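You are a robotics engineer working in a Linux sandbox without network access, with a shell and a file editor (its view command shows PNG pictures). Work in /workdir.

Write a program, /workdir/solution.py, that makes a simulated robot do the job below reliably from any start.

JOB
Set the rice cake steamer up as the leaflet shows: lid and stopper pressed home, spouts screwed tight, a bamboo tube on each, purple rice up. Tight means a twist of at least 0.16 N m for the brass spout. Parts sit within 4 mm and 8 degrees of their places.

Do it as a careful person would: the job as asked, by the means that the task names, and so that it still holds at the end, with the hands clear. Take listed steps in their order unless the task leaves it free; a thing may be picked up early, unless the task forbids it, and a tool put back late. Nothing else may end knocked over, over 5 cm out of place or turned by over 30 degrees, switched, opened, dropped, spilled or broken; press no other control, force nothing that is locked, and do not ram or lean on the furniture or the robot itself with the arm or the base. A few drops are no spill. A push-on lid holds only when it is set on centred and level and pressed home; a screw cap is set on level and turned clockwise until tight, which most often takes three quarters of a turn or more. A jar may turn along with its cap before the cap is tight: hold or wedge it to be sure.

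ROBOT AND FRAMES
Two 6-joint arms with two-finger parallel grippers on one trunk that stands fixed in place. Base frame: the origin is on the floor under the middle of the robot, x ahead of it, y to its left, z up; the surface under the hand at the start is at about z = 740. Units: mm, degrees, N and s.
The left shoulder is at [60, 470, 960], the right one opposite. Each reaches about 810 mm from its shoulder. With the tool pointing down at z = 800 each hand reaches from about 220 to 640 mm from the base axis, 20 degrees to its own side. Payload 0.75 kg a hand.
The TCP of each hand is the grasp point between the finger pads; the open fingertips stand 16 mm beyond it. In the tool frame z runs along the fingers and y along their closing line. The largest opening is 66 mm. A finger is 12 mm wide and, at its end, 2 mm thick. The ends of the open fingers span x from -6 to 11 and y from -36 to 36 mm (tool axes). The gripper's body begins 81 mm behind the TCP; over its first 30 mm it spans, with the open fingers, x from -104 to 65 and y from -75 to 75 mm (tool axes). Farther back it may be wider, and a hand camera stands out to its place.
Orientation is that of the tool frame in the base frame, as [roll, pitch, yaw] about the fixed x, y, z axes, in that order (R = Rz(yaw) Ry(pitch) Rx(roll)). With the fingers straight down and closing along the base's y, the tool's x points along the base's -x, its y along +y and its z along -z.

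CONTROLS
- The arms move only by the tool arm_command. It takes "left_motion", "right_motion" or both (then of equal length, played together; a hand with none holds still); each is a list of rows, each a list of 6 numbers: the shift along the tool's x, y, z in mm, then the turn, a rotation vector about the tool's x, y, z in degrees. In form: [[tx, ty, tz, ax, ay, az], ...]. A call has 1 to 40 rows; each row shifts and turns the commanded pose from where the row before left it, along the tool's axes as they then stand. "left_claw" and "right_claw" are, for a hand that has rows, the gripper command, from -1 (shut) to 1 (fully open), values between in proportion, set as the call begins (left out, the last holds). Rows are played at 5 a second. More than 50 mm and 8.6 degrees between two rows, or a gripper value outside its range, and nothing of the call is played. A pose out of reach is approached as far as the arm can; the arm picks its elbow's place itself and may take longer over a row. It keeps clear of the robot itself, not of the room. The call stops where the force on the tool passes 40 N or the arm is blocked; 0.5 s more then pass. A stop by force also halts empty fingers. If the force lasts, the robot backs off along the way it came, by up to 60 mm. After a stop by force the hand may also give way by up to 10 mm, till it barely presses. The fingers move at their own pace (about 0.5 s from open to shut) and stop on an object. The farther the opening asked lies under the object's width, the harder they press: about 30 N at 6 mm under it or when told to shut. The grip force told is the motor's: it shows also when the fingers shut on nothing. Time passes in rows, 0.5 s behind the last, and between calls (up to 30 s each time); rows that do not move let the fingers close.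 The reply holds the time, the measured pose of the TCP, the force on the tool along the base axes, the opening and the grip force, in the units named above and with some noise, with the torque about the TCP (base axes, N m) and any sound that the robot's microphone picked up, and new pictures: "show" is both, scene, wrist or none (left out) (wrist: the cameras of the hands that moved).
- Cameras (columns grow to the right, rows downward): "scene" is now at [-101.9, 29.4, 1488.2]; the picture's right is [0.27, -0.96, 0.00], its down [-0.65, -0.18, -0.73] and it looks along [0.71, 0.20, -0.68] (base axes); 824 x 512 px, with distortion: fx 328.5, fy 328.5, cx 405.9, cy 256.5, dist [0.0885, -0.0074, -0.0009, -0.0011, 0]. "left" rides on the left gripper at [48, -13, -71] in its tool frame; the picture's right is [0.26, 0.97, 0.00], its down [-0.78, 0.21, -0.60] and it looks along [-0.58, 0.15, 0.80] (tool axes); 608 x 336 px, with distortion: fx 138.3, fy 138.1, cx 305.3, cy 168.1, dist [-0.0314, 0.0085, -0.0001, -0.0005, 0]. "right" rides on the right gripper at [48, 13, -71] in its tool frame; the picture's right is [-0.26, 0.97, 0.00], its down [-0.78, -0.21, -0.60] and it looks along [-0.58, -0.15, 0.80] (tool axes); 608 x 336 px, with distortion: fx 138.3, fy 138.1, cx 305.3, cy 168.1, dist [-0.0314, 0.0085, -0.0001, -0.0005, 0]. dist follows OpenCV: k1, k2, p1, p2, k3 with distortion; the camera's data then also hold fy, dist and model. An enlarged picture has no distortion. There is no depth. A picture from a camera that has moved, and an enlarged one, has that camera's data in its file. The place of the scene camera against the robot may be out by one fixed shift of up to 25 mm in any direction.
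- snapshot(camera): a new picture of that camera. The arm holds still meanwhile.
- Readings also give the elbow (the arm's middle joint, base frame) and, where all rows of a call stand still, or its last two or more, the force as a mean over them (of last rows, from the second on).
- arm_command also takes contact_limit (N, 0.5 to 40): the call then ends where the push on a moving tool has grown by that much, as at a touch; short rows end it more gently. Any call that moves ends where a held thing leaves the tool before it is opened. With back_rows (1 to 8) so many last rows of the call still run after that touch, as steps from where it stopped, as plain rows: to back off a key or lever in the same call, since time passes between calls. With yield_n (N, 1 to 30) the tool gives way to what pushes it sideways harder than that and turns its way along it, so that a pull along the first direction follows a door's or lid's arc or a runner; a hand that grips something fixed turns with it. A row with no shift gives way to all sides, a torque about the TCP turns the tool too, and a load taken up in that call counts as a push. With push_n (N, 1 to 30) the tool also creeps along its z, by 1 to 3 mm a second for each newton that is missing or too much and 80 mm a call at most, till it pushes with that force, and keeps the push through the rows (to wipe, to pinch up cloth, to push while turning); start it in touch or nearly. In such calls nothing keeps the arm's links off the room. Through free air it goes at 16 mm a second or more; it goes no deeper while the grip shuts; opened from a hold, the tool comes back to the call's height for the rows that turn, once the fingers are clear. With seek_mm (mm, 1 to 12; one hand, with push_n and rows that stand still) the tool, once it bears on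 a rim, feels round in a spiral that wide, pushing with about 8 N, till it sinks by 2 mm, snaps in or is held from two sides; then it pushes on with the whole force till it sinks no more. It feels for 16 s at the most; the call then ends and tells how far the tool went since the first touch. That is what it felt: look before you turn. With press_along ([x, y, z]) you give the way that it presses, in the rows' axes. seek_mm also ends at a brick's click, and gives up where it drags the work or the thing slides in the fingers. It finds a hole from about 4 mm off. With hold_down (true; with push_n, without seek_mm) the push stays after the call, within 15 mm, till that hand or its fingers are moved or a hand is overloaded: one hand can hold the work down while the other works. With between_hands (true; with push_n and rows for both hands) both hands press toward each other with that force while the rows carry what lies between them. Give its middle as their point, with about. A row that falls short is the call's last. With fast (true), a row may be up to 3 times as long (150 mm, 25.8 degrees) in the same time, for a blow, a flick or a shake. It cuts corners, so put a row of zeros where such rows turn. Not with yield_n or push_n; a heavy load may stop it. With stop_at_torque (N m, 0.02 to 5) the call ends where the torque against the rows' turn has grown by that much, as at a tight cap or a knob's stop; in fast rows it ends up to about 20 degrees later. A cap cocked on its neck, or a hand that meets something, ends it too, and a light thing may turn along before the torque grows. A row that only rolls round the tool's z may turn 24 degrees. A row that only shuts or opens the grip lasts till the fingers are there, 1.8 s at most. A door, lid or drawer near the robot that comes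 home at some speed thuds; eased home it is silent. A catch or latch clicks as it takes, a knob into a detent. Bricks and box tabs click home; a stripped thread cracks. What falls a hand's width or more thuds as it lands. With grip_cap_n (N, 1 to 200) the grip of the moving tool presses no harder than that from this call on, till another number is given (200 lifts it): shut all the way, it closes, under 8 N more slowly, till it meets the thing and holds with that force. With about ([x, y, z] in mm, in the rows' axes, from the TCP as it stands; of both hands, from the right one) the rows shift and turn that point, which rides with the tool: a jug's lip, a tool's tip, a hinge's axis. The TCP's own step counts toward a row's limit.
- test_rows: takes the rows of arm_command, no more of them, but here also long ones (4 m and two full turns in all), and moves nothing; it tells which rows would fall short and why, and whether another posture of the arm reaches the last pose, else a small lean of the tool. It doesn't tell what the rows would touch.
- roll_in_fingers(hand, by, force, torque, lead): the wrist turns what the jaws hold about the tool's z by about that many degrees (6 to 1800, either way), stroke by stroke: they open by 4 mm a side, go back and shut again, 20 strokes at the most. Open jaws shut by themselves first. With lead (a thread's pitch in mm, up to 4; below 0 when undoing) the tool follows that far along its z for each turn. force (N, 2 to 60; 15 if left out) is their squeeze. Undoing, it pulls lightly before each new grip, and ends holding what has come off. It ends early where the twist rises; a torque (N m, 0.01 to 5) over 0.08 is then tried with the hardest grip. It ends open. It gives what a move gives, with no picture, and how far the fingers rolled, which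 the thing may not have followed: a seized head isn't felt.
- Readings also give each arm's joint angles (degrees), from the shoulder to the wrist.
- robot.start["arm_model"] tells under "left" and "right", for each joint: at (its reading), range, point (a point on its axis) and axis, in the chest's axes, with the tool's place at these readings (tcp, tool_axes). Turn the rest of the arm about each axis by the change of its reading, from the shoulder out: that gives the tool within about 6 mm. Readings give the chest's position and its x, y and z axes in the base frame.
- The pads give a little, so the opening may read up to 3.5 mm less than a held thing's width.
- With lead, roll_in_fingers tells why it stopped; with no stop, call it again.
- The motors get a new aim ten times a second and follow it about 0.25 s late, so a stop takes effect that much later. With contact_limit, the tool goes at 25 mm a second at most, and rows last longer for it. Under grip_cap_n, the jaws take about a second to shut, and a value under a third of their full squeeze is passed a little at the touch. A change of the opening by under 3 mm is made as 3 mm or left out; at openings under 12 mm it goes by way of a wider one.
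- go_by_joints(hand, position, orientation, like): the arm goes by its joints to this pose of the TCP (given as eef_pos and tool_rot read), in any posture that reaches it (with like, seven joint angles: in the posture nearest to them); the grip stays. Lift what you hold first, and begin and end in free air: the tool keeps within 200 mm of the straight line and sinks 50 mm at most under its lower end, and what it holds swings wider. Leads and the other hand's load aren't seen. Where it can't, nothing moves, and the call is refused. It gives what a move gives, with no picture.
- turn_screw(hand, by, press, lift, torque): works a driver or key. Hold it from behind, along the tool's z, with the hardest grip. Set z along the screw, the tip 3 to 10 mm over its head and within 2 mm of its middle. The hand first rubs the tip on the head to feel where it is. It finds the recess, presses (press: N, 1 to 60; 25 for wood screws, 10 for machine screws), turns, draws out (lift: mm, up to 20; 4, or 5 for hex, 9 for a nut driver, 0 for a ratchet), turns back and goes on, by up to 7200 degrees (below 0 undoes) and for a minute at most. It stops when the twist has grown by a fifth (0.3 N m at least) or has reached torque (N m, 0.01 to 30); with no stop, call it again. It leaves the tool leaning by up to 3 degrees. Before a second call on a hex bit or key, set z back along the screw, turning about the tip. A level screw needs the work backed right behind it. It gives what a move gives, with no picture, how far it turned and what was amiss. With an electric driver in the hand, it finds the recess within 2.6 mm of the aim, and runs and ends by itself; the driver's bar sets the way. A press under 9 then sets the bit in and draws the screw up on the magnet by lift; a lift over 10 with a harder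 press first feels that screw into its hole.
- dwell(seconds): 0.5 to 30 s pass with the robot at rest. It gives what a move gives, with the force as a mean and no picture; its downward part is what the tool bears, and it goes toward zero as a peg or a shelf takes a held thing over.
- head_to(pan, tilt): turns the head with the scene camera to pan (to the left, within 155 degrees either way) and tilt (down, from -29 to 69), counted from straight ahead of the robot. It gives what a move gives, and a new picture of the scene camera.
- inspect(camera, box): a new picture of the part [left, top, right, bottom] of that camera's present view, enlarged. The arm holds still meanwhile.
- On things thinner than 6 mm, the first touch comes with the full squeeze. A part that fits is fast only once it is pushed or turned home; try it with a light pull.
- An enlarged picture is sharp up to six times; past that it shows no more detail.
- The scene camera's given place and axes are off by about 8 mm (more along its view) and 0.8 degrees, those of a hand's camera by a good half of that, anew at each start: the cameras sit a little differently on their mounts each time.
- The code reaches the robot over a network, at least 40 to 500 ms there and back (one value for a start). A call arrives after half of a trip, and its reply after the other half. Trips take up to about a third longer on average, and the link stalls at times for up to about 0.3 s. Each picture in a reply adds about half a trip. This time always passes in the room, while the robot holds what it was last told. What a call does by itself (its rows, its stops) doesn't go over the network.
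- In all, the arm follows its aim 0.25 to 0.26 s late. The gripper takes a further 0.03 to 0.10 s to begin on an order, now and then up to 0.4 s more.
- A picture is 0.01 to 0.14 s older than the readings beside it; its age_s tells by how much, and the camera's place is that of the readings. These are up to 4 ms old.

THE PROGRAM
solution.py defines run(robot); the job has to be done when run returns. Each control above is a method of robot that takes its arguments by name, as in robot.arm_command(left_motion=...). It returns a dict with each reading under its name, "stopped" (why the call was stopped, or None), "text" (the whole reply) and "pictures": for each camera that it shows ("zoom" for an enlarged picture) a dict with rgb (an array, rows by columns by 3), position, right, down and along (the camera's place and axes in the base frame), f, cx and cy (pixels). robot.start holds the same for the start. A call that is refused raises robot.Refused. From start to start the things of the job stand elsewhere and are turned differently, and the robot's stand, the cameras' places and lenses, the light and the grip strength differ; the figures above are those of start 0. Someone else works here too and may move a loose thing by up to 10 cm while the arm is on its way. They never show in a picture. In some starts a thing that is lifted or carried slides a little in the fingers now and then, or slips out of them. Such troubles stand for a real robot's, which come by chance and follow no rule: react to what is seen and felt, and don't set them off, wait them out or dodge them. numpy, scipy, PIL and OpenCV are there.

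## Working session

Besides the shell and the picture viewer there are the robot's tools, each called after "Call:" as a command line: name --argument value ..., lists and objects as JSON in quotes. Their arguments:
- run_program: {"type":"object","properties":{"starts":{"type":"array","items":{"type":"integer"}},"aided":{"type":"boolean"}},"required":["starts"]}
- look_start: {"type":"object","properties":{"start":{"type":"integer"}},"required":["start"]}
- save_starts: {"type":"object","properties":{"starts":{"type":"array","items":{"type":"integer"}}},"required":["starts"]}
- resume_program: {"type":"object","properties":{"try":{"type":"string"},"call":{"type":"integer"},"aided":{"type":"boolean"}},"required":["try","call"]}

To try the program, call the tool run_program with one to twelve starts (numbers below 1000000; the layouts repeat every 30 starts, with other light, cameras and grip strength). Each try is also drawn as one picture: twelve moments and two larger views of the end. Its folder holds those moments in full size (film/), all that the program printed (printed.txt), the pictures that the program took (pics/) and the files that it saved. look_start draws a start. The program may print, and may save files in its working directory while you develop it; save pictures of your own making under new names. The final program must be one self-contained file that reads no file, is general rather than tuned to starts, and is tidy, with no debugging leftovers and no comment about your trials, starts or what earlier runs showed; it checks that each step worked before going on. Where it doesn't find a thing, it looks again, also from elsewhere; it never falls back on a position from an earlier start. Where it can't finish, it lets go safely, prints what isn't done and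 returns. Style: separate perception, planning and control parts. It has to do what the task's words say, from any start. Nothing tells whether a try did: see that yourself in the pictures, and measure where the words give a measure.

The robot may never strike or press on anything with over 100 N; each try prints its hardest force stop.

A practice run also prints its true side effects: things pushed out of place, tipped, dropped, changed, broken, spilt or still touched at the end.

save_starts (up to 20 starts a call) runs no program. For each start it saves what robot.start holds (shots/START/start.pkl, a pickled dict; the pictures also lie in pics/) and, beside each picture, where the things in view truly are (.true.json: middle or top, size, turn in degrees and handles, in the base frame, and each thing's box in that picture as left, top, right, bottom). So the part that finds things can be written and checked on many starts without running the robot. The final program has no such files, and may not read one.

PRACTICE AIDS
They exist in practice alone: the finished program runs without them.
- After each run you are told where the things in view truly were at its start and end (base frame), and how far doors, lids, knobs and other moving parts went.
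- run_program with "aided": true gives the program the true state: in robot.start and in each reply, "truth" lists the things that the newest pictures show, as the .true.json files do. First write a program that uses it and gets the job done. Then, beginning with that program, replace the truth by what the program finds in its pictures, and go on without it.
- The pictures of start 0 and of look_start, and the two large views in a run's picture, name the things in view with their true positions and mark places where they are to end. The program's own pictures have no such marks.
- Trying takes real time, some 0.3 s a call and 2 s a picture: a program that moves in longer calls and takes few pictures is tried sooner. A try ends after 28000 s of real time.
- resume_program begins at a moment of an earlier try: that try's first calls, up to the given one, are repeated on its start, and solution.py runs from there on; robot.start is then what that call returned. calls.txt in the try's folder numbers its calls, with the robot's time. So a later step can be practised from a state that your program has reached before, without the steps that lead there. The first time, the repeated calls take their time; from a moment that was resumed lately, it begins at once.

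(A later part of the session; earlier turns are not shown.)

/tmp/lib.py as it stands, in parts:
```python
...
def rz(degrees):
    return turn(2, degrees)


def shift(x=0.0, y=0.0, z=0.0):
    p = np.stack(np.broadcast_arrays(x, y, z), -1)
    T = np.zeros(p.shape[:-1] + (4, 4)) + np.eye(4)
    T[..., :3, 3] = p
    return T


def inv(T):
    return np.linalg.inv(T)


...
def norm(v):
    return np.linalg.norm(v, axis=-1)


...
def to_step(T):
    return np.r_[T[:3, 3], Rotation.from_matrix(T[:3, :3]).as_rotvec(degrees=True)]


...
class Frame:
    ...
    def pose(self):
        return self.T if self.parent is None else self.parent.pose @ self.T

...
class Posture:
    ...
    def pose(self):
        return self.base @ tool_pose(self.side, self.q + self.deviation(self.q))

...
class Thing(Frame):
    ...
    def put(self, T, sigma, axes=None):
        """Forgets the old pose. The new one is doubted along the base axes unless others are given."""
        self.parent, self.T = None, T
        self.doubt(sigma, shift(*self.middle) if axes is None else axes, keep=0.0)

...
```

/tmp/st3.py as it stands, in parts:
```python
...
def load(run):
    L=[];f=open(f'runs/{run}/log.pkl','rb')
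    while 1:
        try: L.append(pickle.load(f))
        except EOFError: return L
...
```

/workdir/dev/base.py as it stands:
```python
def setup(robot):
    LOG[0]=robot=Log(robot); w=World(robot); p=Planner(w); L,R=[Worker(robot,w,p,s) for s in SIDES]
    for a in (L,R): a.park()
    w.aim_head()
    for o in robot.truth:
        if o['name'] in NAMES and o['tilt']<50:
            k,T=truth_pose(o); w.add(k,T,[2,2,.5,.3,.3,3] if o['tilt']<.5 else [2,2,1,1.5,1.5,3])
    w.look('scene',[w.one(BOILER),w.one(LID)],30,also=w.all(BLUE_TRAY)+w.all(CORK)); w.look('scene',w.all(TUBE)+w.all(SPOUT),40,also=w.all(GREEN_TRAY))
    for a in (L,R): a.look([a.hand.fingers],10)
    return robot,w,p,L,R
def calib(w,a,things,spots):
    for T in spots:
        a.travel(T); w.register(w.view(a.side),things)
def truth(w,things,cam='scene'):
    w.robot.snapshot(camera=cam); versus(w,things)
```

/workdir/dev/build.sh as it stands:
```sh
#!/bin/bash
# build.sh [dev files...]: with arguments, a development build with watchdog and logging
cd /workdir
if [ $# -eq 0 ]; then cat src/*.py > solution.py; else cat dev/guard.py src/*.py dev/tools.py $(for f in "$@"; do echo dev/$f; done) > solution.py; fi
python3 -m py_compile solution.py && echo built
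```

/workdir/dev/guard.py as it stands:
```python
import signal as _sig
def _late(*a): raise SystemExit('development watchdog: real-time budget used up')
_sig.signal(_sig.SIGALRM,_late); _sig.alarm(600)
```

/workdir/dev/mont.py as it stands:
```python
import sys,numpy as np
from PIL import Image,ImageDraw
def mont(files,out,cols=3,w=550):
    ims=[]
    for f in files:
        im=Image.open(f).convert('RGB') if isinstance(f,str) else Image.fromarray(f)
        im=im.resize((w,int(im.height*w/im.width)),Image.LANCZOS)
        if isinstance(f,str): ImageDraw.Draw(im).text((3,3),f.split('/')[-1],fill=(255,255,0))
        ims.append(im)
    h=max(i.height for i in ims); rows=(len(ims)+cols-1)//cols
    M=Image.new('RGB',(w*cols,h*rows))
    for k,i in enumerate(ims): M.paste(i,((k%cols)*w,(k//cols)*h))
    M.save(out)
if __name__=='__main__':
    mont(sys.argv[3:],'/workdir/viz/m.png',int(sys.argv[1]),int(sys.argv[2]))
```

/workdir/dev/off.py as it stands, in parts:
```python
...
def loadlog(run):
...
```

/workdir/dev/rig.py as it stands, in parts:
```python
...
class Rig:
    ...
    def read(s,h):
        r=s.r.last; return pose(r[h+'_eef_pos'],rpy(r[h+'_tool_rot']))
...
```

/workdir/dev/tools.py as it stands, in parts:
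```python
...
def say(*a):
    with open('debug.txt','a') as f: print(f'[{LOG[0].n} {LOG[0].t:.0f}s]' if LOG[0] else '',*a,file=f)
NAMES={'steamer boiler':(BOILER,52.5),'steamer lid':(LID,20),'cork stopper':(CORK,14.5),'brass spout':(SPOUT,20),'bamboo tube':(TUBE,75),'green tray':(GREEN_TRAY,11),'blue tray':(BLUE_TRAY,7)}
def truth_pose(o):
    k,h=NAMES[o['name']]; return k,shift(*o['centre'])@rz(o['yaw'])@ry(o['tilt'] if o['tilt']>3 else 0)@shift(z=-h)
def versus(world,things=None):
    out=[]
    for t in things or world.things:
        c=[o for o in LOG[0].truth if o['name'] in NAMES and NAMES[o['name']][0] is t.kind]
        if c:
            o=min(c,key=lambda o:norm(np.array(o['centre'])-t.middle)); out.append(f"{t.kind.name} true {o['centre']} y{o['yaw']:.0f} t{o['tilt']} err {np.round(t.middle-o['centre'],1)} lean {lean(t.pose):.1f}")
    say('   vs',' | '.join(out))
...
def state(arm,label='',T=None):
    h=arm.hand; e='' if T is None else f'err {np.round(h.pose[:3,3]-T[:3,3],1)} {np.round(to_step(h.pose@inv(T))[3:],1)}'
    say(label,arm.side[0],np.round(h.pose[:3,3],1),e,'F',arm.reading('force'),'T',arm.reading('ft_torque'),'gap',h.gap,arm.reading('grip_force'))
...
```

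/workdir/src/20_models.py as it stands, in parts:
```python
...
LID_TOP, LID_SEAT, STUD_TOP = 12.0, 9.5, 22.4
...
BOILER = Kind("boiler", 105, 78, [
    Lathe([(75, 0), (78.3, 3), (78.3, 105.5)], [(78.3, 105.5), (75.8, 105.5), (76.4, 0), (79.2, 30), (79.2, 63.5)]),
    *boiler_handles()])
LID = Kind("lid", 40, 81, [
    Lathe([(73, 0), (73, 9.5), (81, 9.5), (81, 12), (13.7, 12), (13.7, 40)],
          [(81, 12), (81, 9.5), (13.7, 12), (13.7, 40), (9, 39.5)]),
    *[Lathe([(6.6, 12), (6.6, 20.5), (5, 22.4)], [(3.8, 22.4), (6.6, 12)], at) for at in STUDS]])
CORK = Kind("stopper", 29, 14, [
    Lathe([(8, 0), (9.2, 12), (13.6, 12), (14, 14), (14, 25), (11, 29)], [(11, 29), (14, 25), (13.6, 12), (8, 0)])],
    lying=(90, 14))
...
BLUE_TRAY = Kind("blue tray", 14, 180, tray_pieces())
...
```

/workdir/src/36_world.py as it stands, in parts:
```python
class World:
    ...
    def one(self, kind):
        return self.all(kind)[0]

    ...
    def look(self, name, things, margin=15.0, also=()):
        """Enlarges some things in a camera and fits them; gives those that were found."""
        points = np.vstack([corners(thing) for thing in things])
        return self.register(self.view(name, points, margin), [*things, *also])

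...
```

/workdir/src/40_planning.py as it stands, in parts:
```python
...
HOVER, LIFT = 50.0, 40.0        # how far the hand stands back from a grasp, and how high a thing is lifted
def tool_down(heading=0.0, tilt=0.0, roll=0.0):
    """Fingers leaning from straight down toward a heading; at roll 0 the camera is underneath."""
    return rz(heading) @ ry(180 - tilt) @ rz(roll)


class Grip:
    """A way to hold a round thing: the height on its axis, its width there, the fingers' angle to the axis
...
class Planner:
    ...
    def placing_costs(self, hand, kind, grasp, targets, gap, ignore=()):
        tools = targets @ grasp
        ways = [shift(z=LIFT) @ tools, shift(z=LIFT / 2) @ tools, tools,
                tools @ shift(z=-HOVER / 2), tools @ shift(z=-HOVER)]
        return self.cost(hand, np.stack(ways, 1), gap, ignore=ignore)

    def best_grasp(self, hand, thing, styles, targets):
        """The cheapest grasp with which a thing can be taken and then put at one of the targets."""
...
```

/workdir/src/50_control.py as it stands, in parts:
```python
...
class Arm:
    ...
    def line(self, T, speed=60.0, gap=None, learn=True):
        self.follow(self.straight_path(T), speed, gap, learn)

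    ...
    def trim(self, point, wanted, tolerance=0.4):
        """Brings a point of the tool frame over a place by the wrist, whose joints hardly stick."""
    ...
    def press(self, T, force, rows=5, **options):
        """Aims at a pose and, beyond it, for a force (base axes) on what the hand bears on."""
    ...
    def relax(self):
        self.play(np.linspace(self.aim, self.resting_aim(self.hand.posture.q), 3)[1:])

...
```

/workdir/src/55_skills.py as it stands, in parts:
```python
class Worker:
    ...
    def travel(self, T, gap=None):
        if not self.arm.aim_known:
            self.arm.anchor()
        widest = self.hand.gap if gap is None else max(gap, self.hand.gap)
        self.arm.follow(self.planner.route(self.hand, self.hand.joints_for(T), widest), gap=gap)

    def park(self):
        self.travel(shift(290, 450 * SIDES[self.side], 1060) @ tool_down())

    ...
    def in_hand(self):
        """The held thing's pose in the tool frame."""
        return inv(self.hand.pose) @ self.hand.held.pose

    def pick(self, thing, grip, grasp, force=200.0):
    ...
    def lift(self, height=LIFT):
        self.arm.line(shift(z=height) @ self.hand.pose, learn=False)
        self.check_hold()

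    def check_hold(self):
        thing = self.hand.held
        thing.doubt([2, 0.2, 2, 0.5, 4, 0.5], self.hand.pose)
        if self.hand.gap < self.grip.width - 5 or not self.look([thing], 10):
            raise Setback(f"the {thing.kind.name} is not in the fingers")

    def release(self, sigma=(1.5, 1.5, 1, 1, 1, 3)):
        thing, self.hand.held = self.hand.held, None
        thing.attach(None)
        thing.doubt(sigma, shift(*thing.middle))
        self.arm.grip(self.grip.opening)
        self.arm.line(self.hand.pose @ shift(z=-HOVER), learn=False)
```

View /workdir/viz/m.png

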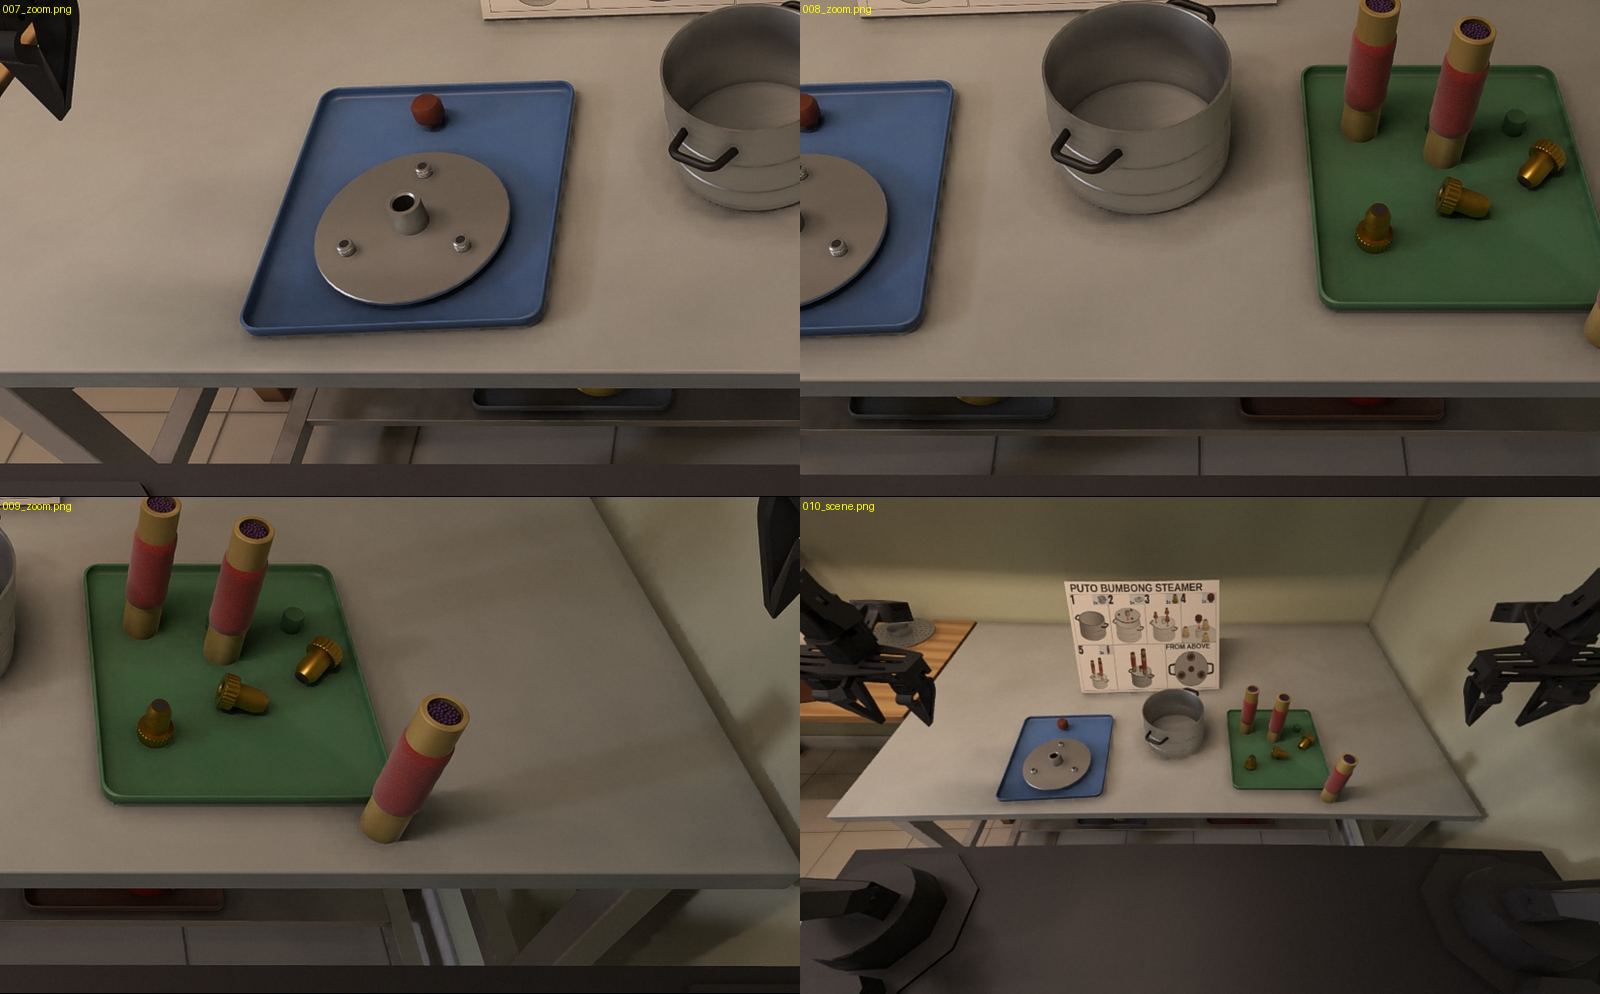

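```bash
cd /workdir; cat > dev/t3.py <<'EOF'
def refind(w,t):
    w.robot.snapshot(camera='scene')
    o=min([o for o in w.robot.truth if o['name'] in NAMES and NAMES[o['name']][0] is t.kind],key=lambda o:norm(np.array(o['centre'])-t.middle))
    t.put(truth_pose(o)[1],[4,4,.5,.3,.3,3]); say('REFOUND',t.kind.name); w.look('scene',[t])
def put_lid(w,p,L,force=20):
    lid,bo=w.one(LID),w.one(BOILER); h=L.hand
    calib(w,L,[lid,bo,w.one(BLUE_TRAY),w.one(CORK)],[shift(*lid.middle+[0,-20,190])@tool_down(-80),shift(*bo.middle+[-70,90,190])@tool_down(-45),shift(*bo.middle+[-20,70,170])@tool_down(-130)])
    targets=lambda: bo.pose@shift(z=105.5-LID_SEAT)@rz(np.arange(0,360,60))
    grip,grasp=p.best_grasp(h,lid,[Grip(31,27.4)],targets())
    L.pick(lid,grip,grasp); say('in hand',to_step(inv(grasp)),to_step(L.in_hand()@grasp)); L.lift(); say('in hand',to_step(L.in_hand()@grasp)); truth(w,[lid])
    i=p.placing_costs(h,LID,inv(L.in_hand()),targets(),grip.opening).argmin(); goal=lambda z=0: shift(z=z)@targets()[i]@inv(L.in_hand())
    L.travel(goal(LIFT)); L.check_hold()
    if bo not in w.look('scene',[bo,lid]): refind(w,bo); L.travel(goal(LIFT))
    versus(w,[lid,bo])
    L.arm.line(goal(13)); L.arm.trim(L.in_hand()[:3,3],bo.middle); state(L.arm,'trimmed',goal(13)); w.look('scene',[bo,lid]); versus(w,[lid,bo])
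    L.arm.line(goal(2),20,learn=False); truth(w,[lid,bo])
    for F in (4,8,12,16,20,25,30):
        L.arm.press(goal(0),[0,0,-F]); truth(w,[lid,bo])
    L.arm.relax()
    state(L.arm,'relaxed')
    for z in (5,10,15):
        L.arm.line(goal(z),20,learn=False); truth(w,[lid,bo])
    L.arm.line(shift(-50,50,0)@goal(15),40,learn=False); truth(w,[lid,bo])
    L.arm.line(shift(-50,50,0)@goal(-2),20,learn=False); truth(w,[lid,bo])
    L.release(); L.look([lid]); truth(w,[lid,bo])
def run(robot):
    robot,w,p,L,R=setup(robot); put_lid(w,p,L); L.park(); w.look('scene',[w.one(BOILER),w.one(LID)]); versus(w)
EOF
dev/build.sh base.py t3.py; python3 - <<'EOF'
import glob,json,numpy as np
for s in range(20):
    fs=glob.glob(f'/workdir/shots/{s}/*scene*.true.json')+glob.glob(f'/workdir/shots/{s}/pics/*scene*.true.json')
    if not fs: continue
    d=json.load(open(fs[0])); d=d['things'] if isinstance(d,dict) and 'things' in d else d
    b=[o for o in d if o['name']=='steamer boiler'][0]; c=np.array(b['centre'][:2])
    print(s,c,b['yaw'],round(np.linalg.norm(c-[60,470])),round(np.linalg.norm(c-[60,-470])))
EOF
```

```text
built
0 [518.  73.] -46.0 606 710
1 [531.  62.] 153.0 623 711
2 [485.  69.] 151.0 584 686
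3 [523.  79.] 8.0 606 718
4 [424.  -7.] 39.0 600 589
5 [476.  39.] -6.0 599 657
6 [422.  35.] 18.0 566 621
7 [403.  61.] 28.0 534 632
8 [473.  31.] 7.0 603 649
9 [430.  60.] -24.0 552 646
10 [515.  33.] 172.0 631 678
11 [366.  52.] 154.0 518 605
12 [479.  49.] 160.0 594 667
13 [471.  17.] -176.0 612 637
14 [516. -18.] 18.0 668 642
15 [414. -22.] -86.0 606 571
16 [477.  33.] 139.0 604 653
17 [436.  77.] 160.0 544 664
18 [499.  20.] -158.0 629 658
19 [426.  77.] 141.0 537 658
```

Call:
run_program --starts '[9,7]' --aided true

```text
start 9: the program ran to its end; ended at 105 s after 62 calls; force stops 0; side effects: none; picture: runs/014_start9/film.png
truly, at the start (base frame, mm): steamer boiler middle [430.0, 60.0, 792.0], turned -24.0 degrees; bamboo tube middle [426.0, -217.0, 819.0], turned 87.0 degrees; bamboo tube middle [352.0, -347.0, 819.0], turned 163.0 degrees; bamboo tube middle [449.0, -325.0, 819.0], turned 8.0 degrees; steamer lid middle [404.0, 353.0, 764.0], turned 98.0 degrees; cork stopper middle [524.0, 373.0, 758.0], turned -93.0 degrees; brass spout middle [301.0, -210.0, 764.0], turned 87.0 degrees; brass spout middle [450.0, -267.0, 757.0], turned 111.0 degrees; brass spout middle [348.0, -261.0, 757.0], turned 79.0 degrees; green tray middle [362.0, -284.0, 751.0], turned -93.0 degrees; leaflet middle [682.0, -43.0, 873.0], turned -88.0 degrees; blue tray middle [415.0, 376.0, 747.0], turned -77.0 degrees
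truly, at the end (base frame, mm): steamer boiler middle [380.0, 111.0, 793.0], turned -25.0 degrees; bamboo tube middle [426.0, -217.0, 819.0], turned 87.0 degrees; bamboo tube middle [352.0, -347.0, 819.0], turned 163.0 degrees; bamboo tube middle [449.0, -325.0, 819.0], turned 8.0 degrees; steamer lid middle [380.0, 111.0, 857.0], turned 95.0 degrees; cork stopper middle [524.0, 373.0, 758.0], turned -93.0 degrees; brass spout middle [301.0, -210.0, 764.0], turned 87.0 degrees; brass spout middle [450.0, -267.0, 757.0], turned 111.0 degrees; brass spout middle [348.0, -261.0, 757.0], turned 79.0 degrees; blue tray middle [415.0, 376.0, 747.0], turned -77.0 degrees; green tray middle [362.0, -284.0, 751.0], turned -93.0 degrees

start 7: the program ran to its end; ended at 134 s after 67 calls; force stops 0; side effects: none; picture: runs/014_start7/film.png
truly, at the start (base frame, mm): steamer boiler middle [403.0, 61.0, 792.0], turned 28.0 degrees; bamboo tube middle [434.0, -157.0, 819.0], turned 92.0 degrees; bamboo tube middle [394.0, -237.0, 819.0], turned -35.0 degrees; bamboo tube middle [548.0, -328.0, 815.0], turned 159.0 degrees; steamer lid middle [345.0, 351.0, 764.0], turned -35.0 degrees; cork stopper middle [495.0, 293.0, 758.0], turned 36.0 degrees; brass spout middle [309.0, -161.0, 764.0], turned 92.0 degrees; brass spout middle [300.0, -277.0, 757.0], turned 105.0 degrees; brass spout middle [493.0, -235.0, 757.0], turned -77.0 degrees; green tray middle [376.0, -229.0, 751.0], turned -88.0 degrees; blue tray middle [399.0, 357.0, 747.0], turned -103.0 degrees
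truly, at the end (base frame, mm): steamer boiler middle [353.0, 113.0, 793.0], turned 27.0 degrees; bamboo tube middle [434.0, -157.0, 819.0], turned 92.0 degrees; bamboo tube middle [394.0, -237.0, 819.0], turned -35.0 degrees; bamboo tube middle [548.0, -328.0, 815.0], turned 159.0 degrees; steamer lid middle [353.0, 113.0, 857.0], turned -36.0 degrees; cork stopper middle [494.0, 293.0, 758.0], turned 36.0 degrees; brass spout middle [309.0, -161.0, 764.0], turned 92.0 degrees; brass spout middle [300.0, -277.0, 757.0], turned 105.0 degrees; brass spout middle [493.0, -235.0, 757.0], turned -77.0 degrees; blue tray middle [398.0, 358.0, 747.0], turned -103.0 degrees; green tray middle [376.0, -229.0, 751.0], turned -88.0 degrees
```

```bash
cd /workdir; cut -c1-260 runs/014_start9/debug.txt | tail -62; grep -v match runs/014_start7/debug.txt | cut -c1-200 | grep -A3 -i "reply" | head -30; cat runs/014_start9/printed.txt | tail
```

```text
[6 11s]    match boiler:0.59/676 d[-17.  -11.2   9.   -1.2   0.8   0.1] lid:0.74/385 d[-0.4 17.3  2.4  0.9  0.4  0.1] blue tray:0.86/102 d[ -2.5 -19.8   2.3  -1.3  -0.5   0.4] stopper:0.69/72 d[  1.5 -14.5  -1.4  -0.4  -0.5   0.1]
[7 11s]    match tube:0.77/214 d[-1.  -2.8 -2.1 -0.1 -0.1  0.2] tube:0.78/214 d[-2.2  0.8 -1.3  0.   0.2  0.3] tube:0.80/204 d[ 3.2 -1.6 -2.3 -0.  -0.1  0.2] spout:0.80/114 d[-2.6 -5.4 -7.1 -0.3 -0.1  0.2] green tray:0.67/105 d[ 1.5  1.8 -3.   0.2  0.2 -0. ]
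[8 11s]    match fingers:0.97/115 d[-3.   0.1  0.5 -0.1  0.2  0.5]
[9 11s]    match fingers:0.93/110 d[ 3.7  3.  -6.5 -0.3  0.2 -0.5]
[10 22s]  follow l [404.9 333.8 953.2] err [ 0.3  0.6 -0.8] [ 0.3  0.1 -0.2] F [-0.5  0.2 -0.3] T [-0.01 -0.11 -0.01] gap 65.9 0.1
[11 22s]    match lid:0.73/156 d[ 9.6 -6.5 -3.  -0.8 -2.  -3.2] boiler:0.59/118 d[-16.6   5.5 -11.9   2.5   1.1  -3.7] blue tray:0.93/40 d[-8.   9.9 -2.9  1.2  1.8 -3.4] stopper:0.72/32 d[-3.5  7.3 -2.6  0.8  1.9 -3.5]
[12 28s]  follow l [358.7 151.7 982.1] err [-0.8  1.3 -0. ] [ 0.1 -0.1  0. ] F [ 0.1  0.4 -0.4] T [ 0.02 -0.02  0.  ] gap 65.9 0.1
[13 28s]    match lid:0.83/142 d[ 5.3  0.7  4.1 -0.1 -1.   0.2] boiler:0.59/144 d[-0.1  2.3 -0.8  0.6  0.2  0.1] blue tray:0.81/28 d[-3.9 -0.4  4.5  0.2  0.8  0.5] stopper:0.75/34 d[-4.  -1.6  5.1  2.   0.4  0.3]
[14 33s]  follow l [410.  130.7 963.2] err [0.4 0.2 0.9] [ 0.1 -0.   0.1] F [-0.7  0.9 -1. ] T [-0.09 -0.06  0.02] gap 65.9 0.1
[15 33s]    match boiler:0.56/180 d[ 2.3 -1.2 -2.3  0.1  0.  -0.1]
[16 38s]  follow l [402.8 355.1 824.9] err [-1.8  1.3 -0.1] [0.1 0.  0.2] F [ 0.8  0.  -0.5] T [ 0.02  0.09 -0.04] gap 41.0 0.0
[17 38s]    match lid:0.79/231 d[-0.5 -1.8  0.8 -0.2 -0.  -0. ]
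[18 41s]  follow l [403.3 353.5 799.7] err [-1.3 -0.1 -0.4] [ 0.1  0.1 -0.3] F [-0.9  0.8 -0.9] T [-0.04 -0.15 -0.02] gap 41.0 0.1
[19 41s]    match lid:0.77/199 d[-0.2  0.2  0.2  0.  -0.1  0.1]
[20 44s]  follow l [403.7 354.3 774.4] err [-0.9  0.6 -0.8] [0.2 0.3 0.2] F [-0.5  0.3  0.2] T [-0.02  0.01  0.02] gap 41.0 0.0
[21 45s] in hand [   0.     -0.     31.   -155.88  -90.      0.  ] [-0.91 -0.   -0.67  0.01 -0.35  0.24]
[22 48s]  follow l [402.5 354.5 812.4] err [-1.4  0.3 -2.1] [ 0.1  0.3 -0.4] F [ 1.  -0.8 -3.2] T [ 0.04  0.08 -0.02] gap 27.5 32.6
[23 48s]    match lid:0.75/162 d[ 0.2  0.5  0.6 -0.1  0.3  0.2]
[23 48s] in hand [-0.22  0.02 -1.25  0.19 -0.63  0.03]
[24 48s]    vs lid true [403.0, 354.0, 802.0] y98 t0 err [0.6 0.3 0.7] lean 0.1
[25 55s]  follow l [429.4  60.9 905.6] err [-0.4  0.6  0.1] [ 0.1  0.2 -0.3] F [-2.7  2.6 -4.2] T [-0.04 -0.03  0.  ] gap 27.5 32.7
[26 55s]    match lid:0.74/160 d[-0.1  0.2 -0.1  0.5  0.  -0.1]
[27 55s]    match boiler:0.55/487 d[-2.2 -1.2  1.7 -0.2  0.4  0. ] lid:0.66/327 d[-0.6  0.1 -0.9 -0.4  0.3 -0.2]
[27 55s]    vs lid true [430.0, 60.0, 895.0] y95 t1 err [-0.4  0.3  0.4] lean 0.5 | boiler true [430.0, 60.0, 792.0] y-24 t0 err [-0.8  0.1  0.2] lean 0.4
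[28 60s]  follow l [428.9  60.2 877.3] err [-0.6 -0.2 -1.2] [-0.1  0.1 -0.2] F [ 0.1 -0.6 -2.8] T [-0.04 -0.01 -0.03] gap 27.5 33.0
[28 60s] trimmed l [428.9  60.2 877.3] err [-0.6 -0.2 -1.2] [-0.1  0.1 -0.2] F [ 0.1 -0.6 -2.8] T [-0.04 -0.01 -0.03] gap 27.5 33.0
[29 60s]    match boiler:0.57/414 d[-1.3 -0.8  0.9 -0.2  0.3  0.1] lid:0.61/309 d[ 0.  -2.9 -2.5 -0.3 -0.2  0. ]
[29 60s]    vs lid true [430.0, 60.0, 867.0] y96 t1 err [-0.1  0.1  0. ] lean 0.3 | boiler true [430.0, 60.0, 792.0] y-24 t0 err [-0.9  0.2  0.2] lean 0.5
[30 63s]  follow l [429.7  60.2 868.5] err [ 0.3 -0.3  0.9] [-0.2 -0.2  0.1] F [-0.7  0.2  1.2] T [ 0.13 -0.14  0.  ] gap 27.5 32.7
[31 63s]    vs lid true [430.0, 60.0, 858.0] y96 t0 err [-0.1 -0.   0.6] lean 0.4 | boiler true [430.0, 60.0, 793.0] y-24 t0 err [-0.9  0.2 -0.8] lean 0.5
[32 66s]  press [ 0  0 -4] l [429.8  60.4 868.2] err [ 0.4 -0.1  2.6] [-0.3 -0.4  0.1] F [ 4.2 -3.5 14.2] T [0.18 0.14 0.01] gap 27.5 32.7
[33 66s]    vs lid true [430.0, 60.0, 858.0] y96 t0 err [0.  0.2 0.3] lean 0.4 | boiler true [430.0, 60.0, 793.0] y-24 t0 err [-0.9  0.2 -0.8] lean 0.5
[34 68s]  press [ 0  0 -8] l [429.5  60.7 868.3] err [0.1 0.2 2.7] [-0.3 -0.4  0.1] F [-1.3  1.2 11.7] T [-0.19 -0.11 -0.04] gap 27.5 32.9
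[35 68s]    vs lid true [429.0, 60.0, 858.0] y96 t0 err [0.7 0.5 0.4] lean 0.4 | boiler true [430.0, 60.0, 793.0] y-24 t0 err [-0.9  0.2 -0.8] lean 0.5
[36 70s]  press [  0   0 -12] l [429.6  60.5 868.1] err [0.2 0.  2.5] [-0.1 -0.2  0.1] F [-2.5  2.4 15.5] T [-0.11 -0.14 -0.01] gap 27.5 33.1
[37 70s]    vs lid true [430.0, 60.0, 858.0] y96 t0 err [-0.2  0.3  0.2] lean 0.3 | boiler true [430.0, 60.0, 793.0] y-24 t0 err [-0.9  0.2 -0.8] lean 0.5
[38 73s]    reply: heard: snap
[38 73s]  press [  0   0 -16] l [429.5  60.8 866.9] err [0.1 0.3 1.3] [-0.2 -0.3  0.1] F [ 2.1 -4.1 23. ] T [0.31 0.04 0.01] gap 27.5 33.3
[39 73s]    vs lid true [430.0, 60.0, 857.0] y96 t0 err [-0.3  0.6 -0. ] lean 0.4 | boiler true [430.0, 60.0, 793.0] y-24 t0 err [-0.9  0.2 -0.8] lean 0.5
[40 75s]  press [  0   0 -20] l [429.5  60.9 866.9] err [0.1 0.4 1.3] [-0.3 -0.5  0.1] F [ 5.2 -5.1 26.1] T [0.22 0.14 0.14] gap 27.5 33.0
[41 75s]    vs lid true [430.0, 60.0, 857.0] y96 t0 err [-0.3  0.7 -0. ] lean 0.4 | boiler true [430.0, 60.0, 793.0] y-24 t0 err [-0.9  0.2 -0.8] lean 0.5
[42 77s]  press [  0   0 -25] l [429.5  61.  866.9] err [0.1 0.5 1.3] [-0.3 -0.5  0.1] F [ 6.3 -6.  30.5] T [ 0.43 -0.01 -0.01] gap 27.5 32.7
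[43 77s]    vs lid true [430.0, 60.0, 857.0] y96 t0 err [-0.2  0.8 -0. ] lean 0.4 | boiler true [430.0, 60.0, 793.0] y-24 t0 err [-0.9  0.2 -0.8] lean 0.5
[44 80s]  press [  0   0 -30] l [429.6  61.  866.9] err [0.2 0.5 1.3] [-0.2 -0.6  0.1] F [ 3.8 -4.  33.3] T [0.21 0.04 0.11] gap 27.5 32.9
[45 80s]    vs lid true [430.0, 60.0, 857.0] y96 t0 err [-0.1  0.8 -0. ] lean 0.4 | boiler true [430.0, 60.0, 793.0] y-24 t0 err [-0.9  0.2 -0.8] lean 0.5
[46 81s] relaxed l [429.1  60.6 866.8]  F [ 2.9 -3.6  3. ] T [0.21 0.21 0.02] gap 27.5 32.4
[47 82s]  follow l [429.2  60.5 866.9] err [-0.2  0.  -3.7] [0.2 0.2 0.2] F [ 1.9 -3.7  2.9] T [ 0.26 -0.11  0.13] gap 27.5 33.3
[48 82s]    vs lid true [430.0, 60.0, 857.0] y96 t0 err [-0.6  0.4 -0. ] lean 0.7 | boiler true [430.0, 60.0, 793.0] y-24 t0 err [-0.9  0.2 -0.8] lean 0.5
[49 85s]  follow l [428.   61.9 866.7] err [-1.4  1.4 -8.9] [0.6 0.5 0. ] F [ 3.7 -3.2  1.5] T [ 0.26  0.17 -0.06] gap 27.5 32.3
[50 85s]    vs lid true [428.0, 62.0, 857.0] y96 t0 err [ 0.1 -0.2 -0.3] lean 1.2 | boiler true [428.0, 62.0, 793.0] y-24 t0 err [ 1.1 -1.8 -0.8] lean 0.5
[51 87s]  follow l [427.   63.1 867.1] err [ -2.4   2.6 -13.4] [0.9 0.9 0.1] F [  2.   -2.2 -11. ] T [ 0.23  0.13 -0.01] gap 27.5 32.7
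[52 87s]    vs lid true [427.0, 63.0, 857.0] y96 t0 err [0.  0.1 0.2] lean 1.6 | boiler true [427.0, 63.0, 793.0] y-24 t0 err [ 2.1 -2.8 -0.8] lean 0.5
[53 92s]  follow l [379.  111.6 866.9] err [ -0.3   1.1 -13.8] [0.9 0.5 0.1] F [ 6.4 -5.5 -4.2] T [ 0.18  0.06 -0.02] gap 27.5 33.1
[54 92s]    vs lid true [380.0, 111.0, 857.0] y95 t0 err [-0.9  0.6 -0.1] lean 1.3 | boiler true [380.0, 111.0, 793.0] y-25 t0 err [ 49.1 -50.8  -0.8] lean 0.5
[55 95s]  follow l [379.1 111.7 866.8] err [-0.2  1.2  3.2] [ 0.1 -0.2  0.1] F [-3.3  5.   4.3] T [ 0.2  -0.1  -0.01] gap 27.5 33.4
[56 95s]    vs lid true [380.0, 111.0, 857.0] y95 t0 err [-0.6  0.5 -0.1] lean 0.3 | boiler true [380.0, 111.0, 793.0] y-25 t0 err [ 49.1 -50.8  -0.8] lean 0.5
[58 99s]  follow l [378.9 111.4 914.4] err [-0.8  1.  -2.6] [ 0.1  0.1 -0.1] F [ 0.2 -0.5 -0.2] T [0.01 0.04 0.  ] gap 41.4 0.1
[59 99s]    match lid:0.75/243 d[-0.1 -0.3  1.  -0.2 -0.1 -0.7]
[60 99s]    vs lid true [380.0, 111.0, 857.0] y95 t0 err [-0.4  0.4  0.6] lean 0.2 | boiler true [380.0, 111.0, 793.0] y-25 t0 err [ 49.1 -50.8  -0.8] lean 0.5
[61 105s]  follow l [ 290.1  448.6 1059.9] err [ 0.1 -1.4 -0.2] [ 0.2 -0.4 -0.3] F [-0.7 -0.9 -0.5] T [-0.02  0.    0.  ] gap 41.4 0.0
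[62 105s]    match boiler:0.08/411 d[ 0.1 -0.  -0.2 -0.1  0.1 -0. ] lid:0.57/460 d[ 0.5 -4.3 -4.7  0.1  0.2  0. ]
[62 105s]    vs boiler true [380.0, 111.0, 793.0] y-25 t0 err [ 49.1 -50.7  -0.9] lean 0.5 | tube true [426.0, -217.0, 819.0] y87 t0 err [ 0.4 -0.6  0. ] lean 0.0 | tube true [352.0, -347.0, 819.0] y163 t0 err [-0.  -1.   0.1] lean 0.0 | tube true [449.0, -325
[47 99s]    reply: heard: snap
[47 99s]  press [  0   0 -25] l [402.6  62.2 865.6] err [ 0.3  0.7 -0.9] [-0.3 -0.5  0.4] F [ 3.9 -5.  27.3] T [0.26 0.02 0.1 ] gap 26.7 33.2
[48 99s]    vs lid true [403.0, 62.0, 857.0] y-35 t0 err [-0.4  0.  -2.1] lean 0.4 | boiler true [403.0, 62.0, 793.0] y28 t0 err [-1.2 -0.7 -0.7] lean 0.3
[49 102s]  press [  0   0 -30] l [402.6  62.2 865.5] err [ 0.3  0.7 -1. ] [-0.3 -0.5  0.4] F [ 3.7 -5.4 30.4] T [ 0.15 -0.23  0.06] gap 26.7 33.0
```

View /workdir/runs/014_start9/film.png

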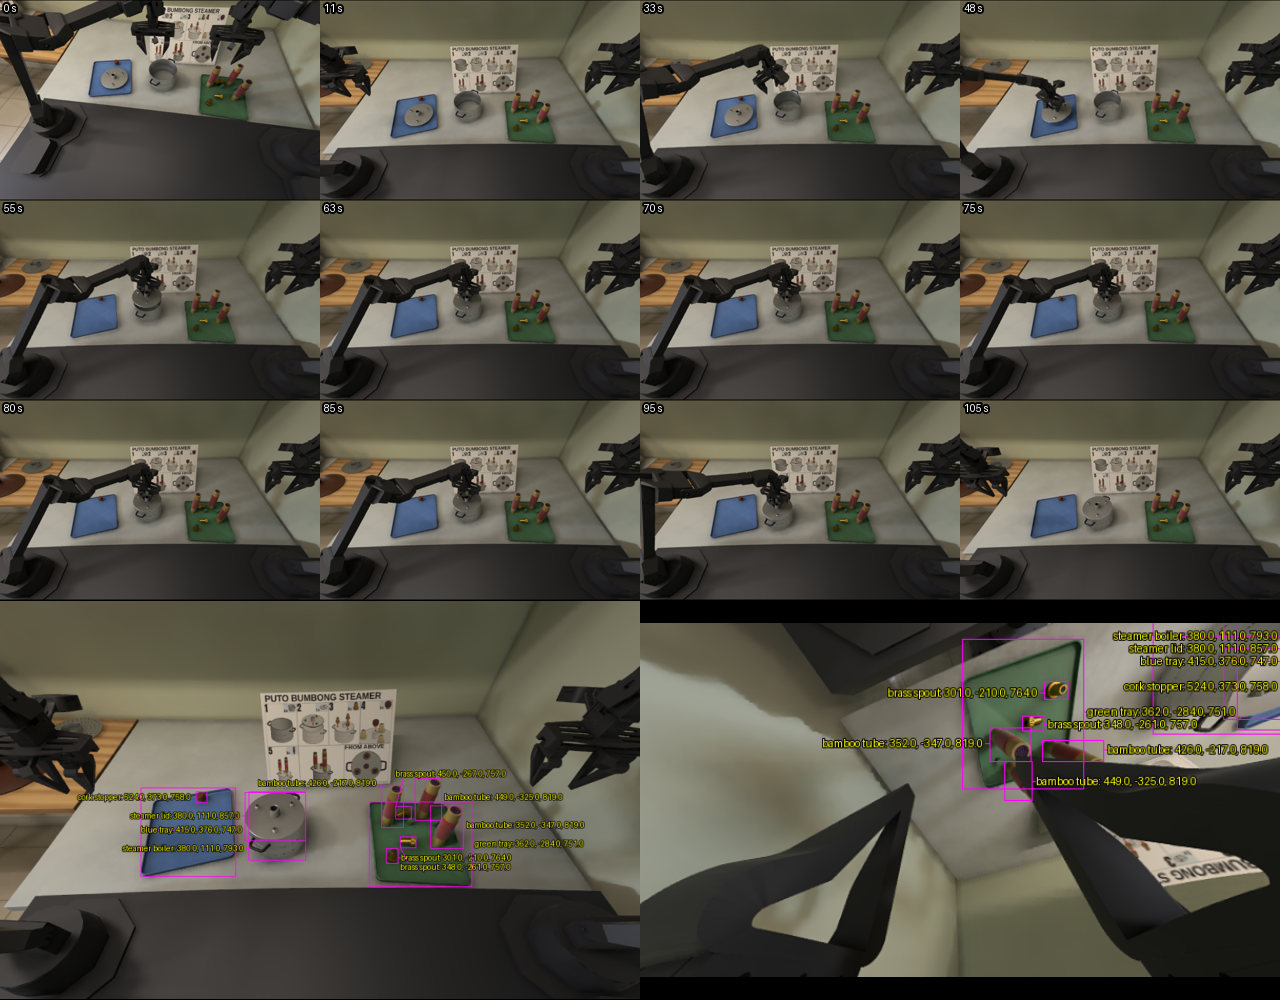

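```bash
cd /workdir; python3 -c "
exec(open('dev/off.py').read())
L=loadlog('014_start9')
for n,kw,d in L[37:39]: print(n,{k:v for k,v in d.items() if k not in('truth','state','pictures')})
"; tail -5 runs/014_start9/calls.txt | cut -c1-200; sed -n '/\[3[0-9] /,$p' runs/014_start7/debug.txt | cut -c1-220 | head -48; python3 dev/mont.py 3 520 runs/014_start9/m00{17,19,23,26,27,29}.png
```

```text
snapshot {'stopped': None, 'text': 'taken', 'taken': ''}
arm_command {'stopped': None, 'text': "t: 72.6\nleft_eef_pos: [431.2, 61.5, 864.0]\nleft_tool_rot: [177.6, -0.6, 153.3]\nleft_force: [2.1, -4.1, 23.0]\nleft_mean force: [3.01, -2.98, 23.27]\nleft_ft_torque: [0.31, 0.04, 0.01]\nleft_finger_gap: 27.5\nleft_grip_force: 33.3\nleft_joint angles: [48.5, 47.7, 0.0, 52.7, -2.1, 81.0, 22.1]\nleft_elbow: [234.0, 274.0, 1118.1]\nright_eef_pos: [290.2, -449.4, 1060.8]\nright_tool_rot: [-179.8, 0.1, -179.9]\nright_force: [0.8, 0.4, -0.2]\nright_mean force: [0.1, 0.09, 0.34]\nright_ft_torque: [-0.02, 0.02, 0.0]\nright_finger_gap: 65.9\nright_grip_force: 0.0\nright_joint angles: [5.3, -24.3, 0.0, 113.8, -0.2, 90.5, 5.1]\nright_elbow: [-9.0, -476.0, 1258.0]\nleft joints allow a turn about the tool's z of: [190.0, -150.0]\nchest position: [-0.2, 0.0, 959.9]\nchest axes: [[1.0, 0.0, 0.0003], [0.0, 1.0, 0.0001], [-0.0003, -0.0001, 1.0]]\nhead pan, tilt: [0.0, 50.0]\nheard: snap", 't': 72.6, 'left_eef_pos': [431.2, 61.5, 864.0], 'left_tool_rot': [177.6, -0.6, 153.3], 'left_force': [2.1, -4.1, 23.0], 'left_mean force': [3.01, -2.98, 23.27], 'left_ft_torque': [0.31, 0.04, 0.01], 'left_finger_gap': 27.5, 'left_grip_force': 33.3, 'left_joint angles': [48.5, 47.7, 0.0, 52.7, -2.1, 81.0, 22.1], 'left_elbow': [234.0, 274.0, 1118.1], 'right_eef_pos': [290.2, -449.4, 1060.8], 'right_tool_rot': [-179.8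, 0.1, -179.9], 'right_force': [0.8, 0.4, -0.2], 'right_mean force': [0.1, 0.09, 0.34], 'right_ft_torque': [-0.02, 0.02, 0.0], 'right_finger_gap': 65.9, 'right_grip_force': 0.0, 'right_joint angles': [5.3, -24.3, 0.0, 113.8, -0.2, 90.5, 5.1], 'right_elbow': [-9.0, -476.0, 1258.0], "left joints allow a turn about the tool's z of": [190.0, -150.0], 'chest position': [-0.2, 0.0, 959.9], 'chest axes': [[1.0, 0.0, 0.0003], [0.0, 1.0, 0.0001], [-0.0003, -0.0001, 1.0]], 'head pan, tilt': [0.0, 50.0], 'heard': 'snap'}
58 99.0 s arm_command
59 99.1 s inspect
60 100.2 s snapshot
61 104.8 s arm_command
62 104.9 s inspect
[33 76s] trimmed l [401.8  61.3 877. ] err [-0.5 -0.1 -2.3] [-0.2  0.1  0.4] F [-0.5  0.8 -3.8] T [-0.07 -0.08 -0.01] gap 27.0 32.9
[34 76s]    match boiler:0.59/379 d[-1.9  0.6  1.9  0.1  0.3 -0.1] lid:0.65/298 d[ 1.   0.1 -1.1  0.2 -0.1 -0.1]
[34 76s]    vs lid true [402.0, 60.0, 867.0] y-32 t1 err [-0.2  0.8 -0.8] lean 0.3 | boiler true [403.0, 61.0, 792.0] y28 t0 err [-1.2  0.3  0.3] lean 0.3
[35 80s]  follow l [402.7  62.2 868.8] err [0.4 0.7 0.3] [ 0.1 -0.3  0.1] F [ 2.1 -1.2 -2.1] T [ 0.02 -0.05  0.  ] gap 27.0 33.1
[36 80s]    vs lid true [403.0, 62.0, 859.0] y-32 t0 err [-0.3  0.1 -0.9] lean 0.0 | boiler true [403.0, 61.0, 793.0] y28 t0 err [-1.2  0.3 -0.7] lean 0.3
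[37 83s]  press [ 0  0 -4] l [402.6  62.  868.2] err [0.3 0.5 1.7] [ 0.  -0.2  0.1] F [ 2.2 -1.  10.8] T [ 0.11  0.07 -0.01] gap 27.0 33.4
[38 83s]    vs lid true [403.0, 62.0, 858.0] y-32 t0 err [-0.4 -0.1 -0.5] lean 0.1 | boiler true [403.0, 61.0, 793.0] y28 t0 err [-1.2  0.3 -0.7] lean 0.3
[39 86s]  press [ 0  0 -8] l [402.8  61.7 868. ] err [0.5 0.2 1.5] [-0.2 -0.5  0.2] F [ 2.4 -3.6 15.9] T [0.11 0.07 0.  ] gap 27.0 33.3
[40 86s]    vs lid true [403.0, 61.0, 858.0] y-33 t0 err [-0.2  0.6 -0.7] lean 0.3 | boiler true [403.0, 61.0, 793.0] y28 t0 err [-1.2  0.3 -0.7] lean 0.3
[41 90s]  press [  0   0 -12] l [402.5  62.  867.8] err [0.2 0.5 1.3] [-0.2 -0.5  0.5] F [ 1.  -0.8 14.3] T [-0.14 -0.03  0.07] gap 26.9 32.9
[42 90s]    vs lid true [403.0, 62.0, 858.0] y-33 t0 err [-0.5 -0.1 -0.9] lean 0.3 | boiler true [403.0, 61.0, 793.0] y28 t0 err [-1.2  0.3 -0.7] lean 0.3
[43 93s]  press [  0   0 -16] l [402.4  62.4 867.3] err [0.1 0.9 0.8] [-0.2 -0.5  0.4] F [ 1.8 -1.6 19.5] T [-0.02  0.03  0.06] gap 26.9 33.1
[44 93s]    vs lid true [403.0, 62.0, 858.0] y-34 t0 err [-0.6  0.3 -1.4] lean 0.3 | boiler true [403.0, 61.0, 793.0] y28 t0 err [-1.2  0.3 -0.7] lean 0.3
[45 96s]  press [  0   0 -20] l [402.4  62.6 866.7] err [0.1 1.1 0.2] [-0.2 -0.5  0.4] F [ 2.7 -4.  20.9] T [0.02 0.01 0.01] gap 26.7 33.2
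[46 96s]    vs lid true [403.0, 62.0, 858.0] y-35 t0 err [-0.6  0.5 -2. ] lean 0.3 | boiler true [403.0, 61.0, 793.0] y28 t0 err [-1.2  0.3 -0.7] lean 0.3
[47 99s]    reply: heard: snap
[47 99s]  press [  0   0 -25] l [402.6  62.2 865.6] err [ 0.3  0.7 -0.9] [-0.3 -0.5  0.4] F [ 3.9 -5.  27.3] T [0.26 0.02 0.1 ] gap 26.7 33.2
[48 99s]    vs lid true [403.0, 62.0, 857.0] y-35 t0 err [-0.4  0.  -2.1] lean 0.4 | boiler true [403.0, 62.0, 793.0] y28 t0 err [-1.2 -0.7 -0.7] lean 0.3
[49 102s]  press [  0   0 -30] l [402.6  62.2 865.5] err [ 0.3  0.7 -1. ] [-0.3 -0.5  0.4] F [ 3.7 -5.4 30.4] T [ 0.15 -0.23  0.06] gap 26.7 33.0
[50 102s]    vs lid true [403.0, 62.0, 857.0] y-35 t0 err [-0.4  0.  -2.2] lean 0.4 | boiler true [403.0, 62.0, 793.0] y28 t0 err [-1.2 -0.7 -0.7] lean 0.3
[51 104s] relaxed l [402.4  62.2 865.9]  F [-0.3 -1.1  3.3] T [0.44 0.01 0.07] gap 26.7 33.1
[52 106s]  follow l [401.3  63.2 866. ] err [-1.   1.7 -5.5] [ 0.2  0.2 -0.1] F [-0.7  1.  -8.3] T [-0.19 -0.12 -0.06] gap 26.7 32.6
[53 106s]    vs lid true [402.0, 63.0, 857.0] y-36 t0 err [-0.8  0.2 -1.7] lean 0.5 | boiler true [402.0, 63.0, 793.0] y28 t0 err [-0.2 -1.7 -0.7] lean 0.3
[54 109s]  follow l [399.9  65.2 866.3] err [ -2.4   3.8 -10.2] [0.9 0.4 0.2] F [ -2.9   3.1 -14.5] T [-0.03 -0.05 -0.01] gap 26.7 33.0
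[55 109s]    vs lid true [400.0, 65.0, 857.0] y-36 t0 err [-0.3  0.3 -1.4] lean 1.1 | boiler true [400.0, 65.0, 793.0] y28 t0 err [ 1.8 -3.7 -0.7] lean 0.3
[56 113s]  follow l [399.9  65.6 868.4] err [ -2.4   4.2 -13.1] [ 0.9  0.9 -0.1] F [  0.7   0.2 -13.3] T [0.06 0.08 0.04] gap 26.7 33.3
[57 113s]    vs lid true [401.0, 65.0, 859.0] y-36 t0 err [-1.4  0.7 -1.3] lean 1.5 | boiler true [400.0, 65.0, 795.0] y27 t0 err [ 1.8 -3.7 -2.7] lean 0.3
[58 118s]  follow l [351.8 114.3 866.9] err [ -0.4   2.7 -14.6] [1.1 0.7 0.6] F [  2.1  -3.1 -11.2] T [-0.07 -0.09  0.02] gap 26.7 33.1
[59 118s]    vs lid true [352.0, 114.0, 857.0] y-36 t0 err [-0.4  0.5 -0.8] lean 1.5 | boiler true [352.0, 114.0, 793.0] y27 t0 err [ 49.8 -52.7  -0.7] lean 0.3
[60 121s]  follow l [352.4 113.6 866.4] err [0.1 2.1 1.9] [-0.  -0.2  0. ] F [-3.3  5.5  0.7] T [ 0.16 -0.12  0.01] gap 26.7 33.6
[61 121s]    vs lid true [353.0, 113.0, 857.0] y-36 t0 err [-0.7  0.5 -1.3] lean 0.2 | boiler true [353.0, 113.0, 793.0] y27 t0 err [ 48.8 -51.7  -0.7] lean 0.3
[63 126s]  follow l [353.5 115.1 913.3] err [-0.   2.3 -3.1] [ 0.3 -0.   0.3] F [-0.4  2.4 -1.7] T [-0.02 -0.07 -0.02] gap 41.8 0.0
[64 126s]    match lid:0.80/215 d[ 0.8  0.4  1.   0.3 -0.3 -4.3]
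[65 126s]    vs lid true [353.0, 113.0, 857.0] y-36 t0 err [ 0.   0.4 -0.6] lean 0.2 | boiler true [353.0, 113.0, 793.0] y27 t0 err [ 48.9 -51.7  -0.7] lean 0.3
[66 133s]  follow l [ 291.5  451.8 1058.9] err [ 1.5  1.8 -1.1] [ 0.1 -0.5  0.1] F [1.5 0.2 0.6] T [-0.01 -0.01 -0.01] gap 41.8 0.1
[67 133s]    match boiler:0.02/480 d[ 0.2 -0.  -0.  -0.1 -0.2 -0.2] lid:0.59/410 d[ 2.   3.  -3.9 -0.1  0.2 -0.2]
[67 133s]    vs boiler true [353.0, 113.0, 793.0] y27 t0 err [ 48.8 -51.6  -0.7] lean 0.3 | tube true [434.0, -157.0, 819.0] y92 t0 err [ 0.2 -0.3 -0. ] lean 0.1 | tube true [394.0, -237.0, 819.0] y-35 t0 err [ 0.3 -0.5 
```

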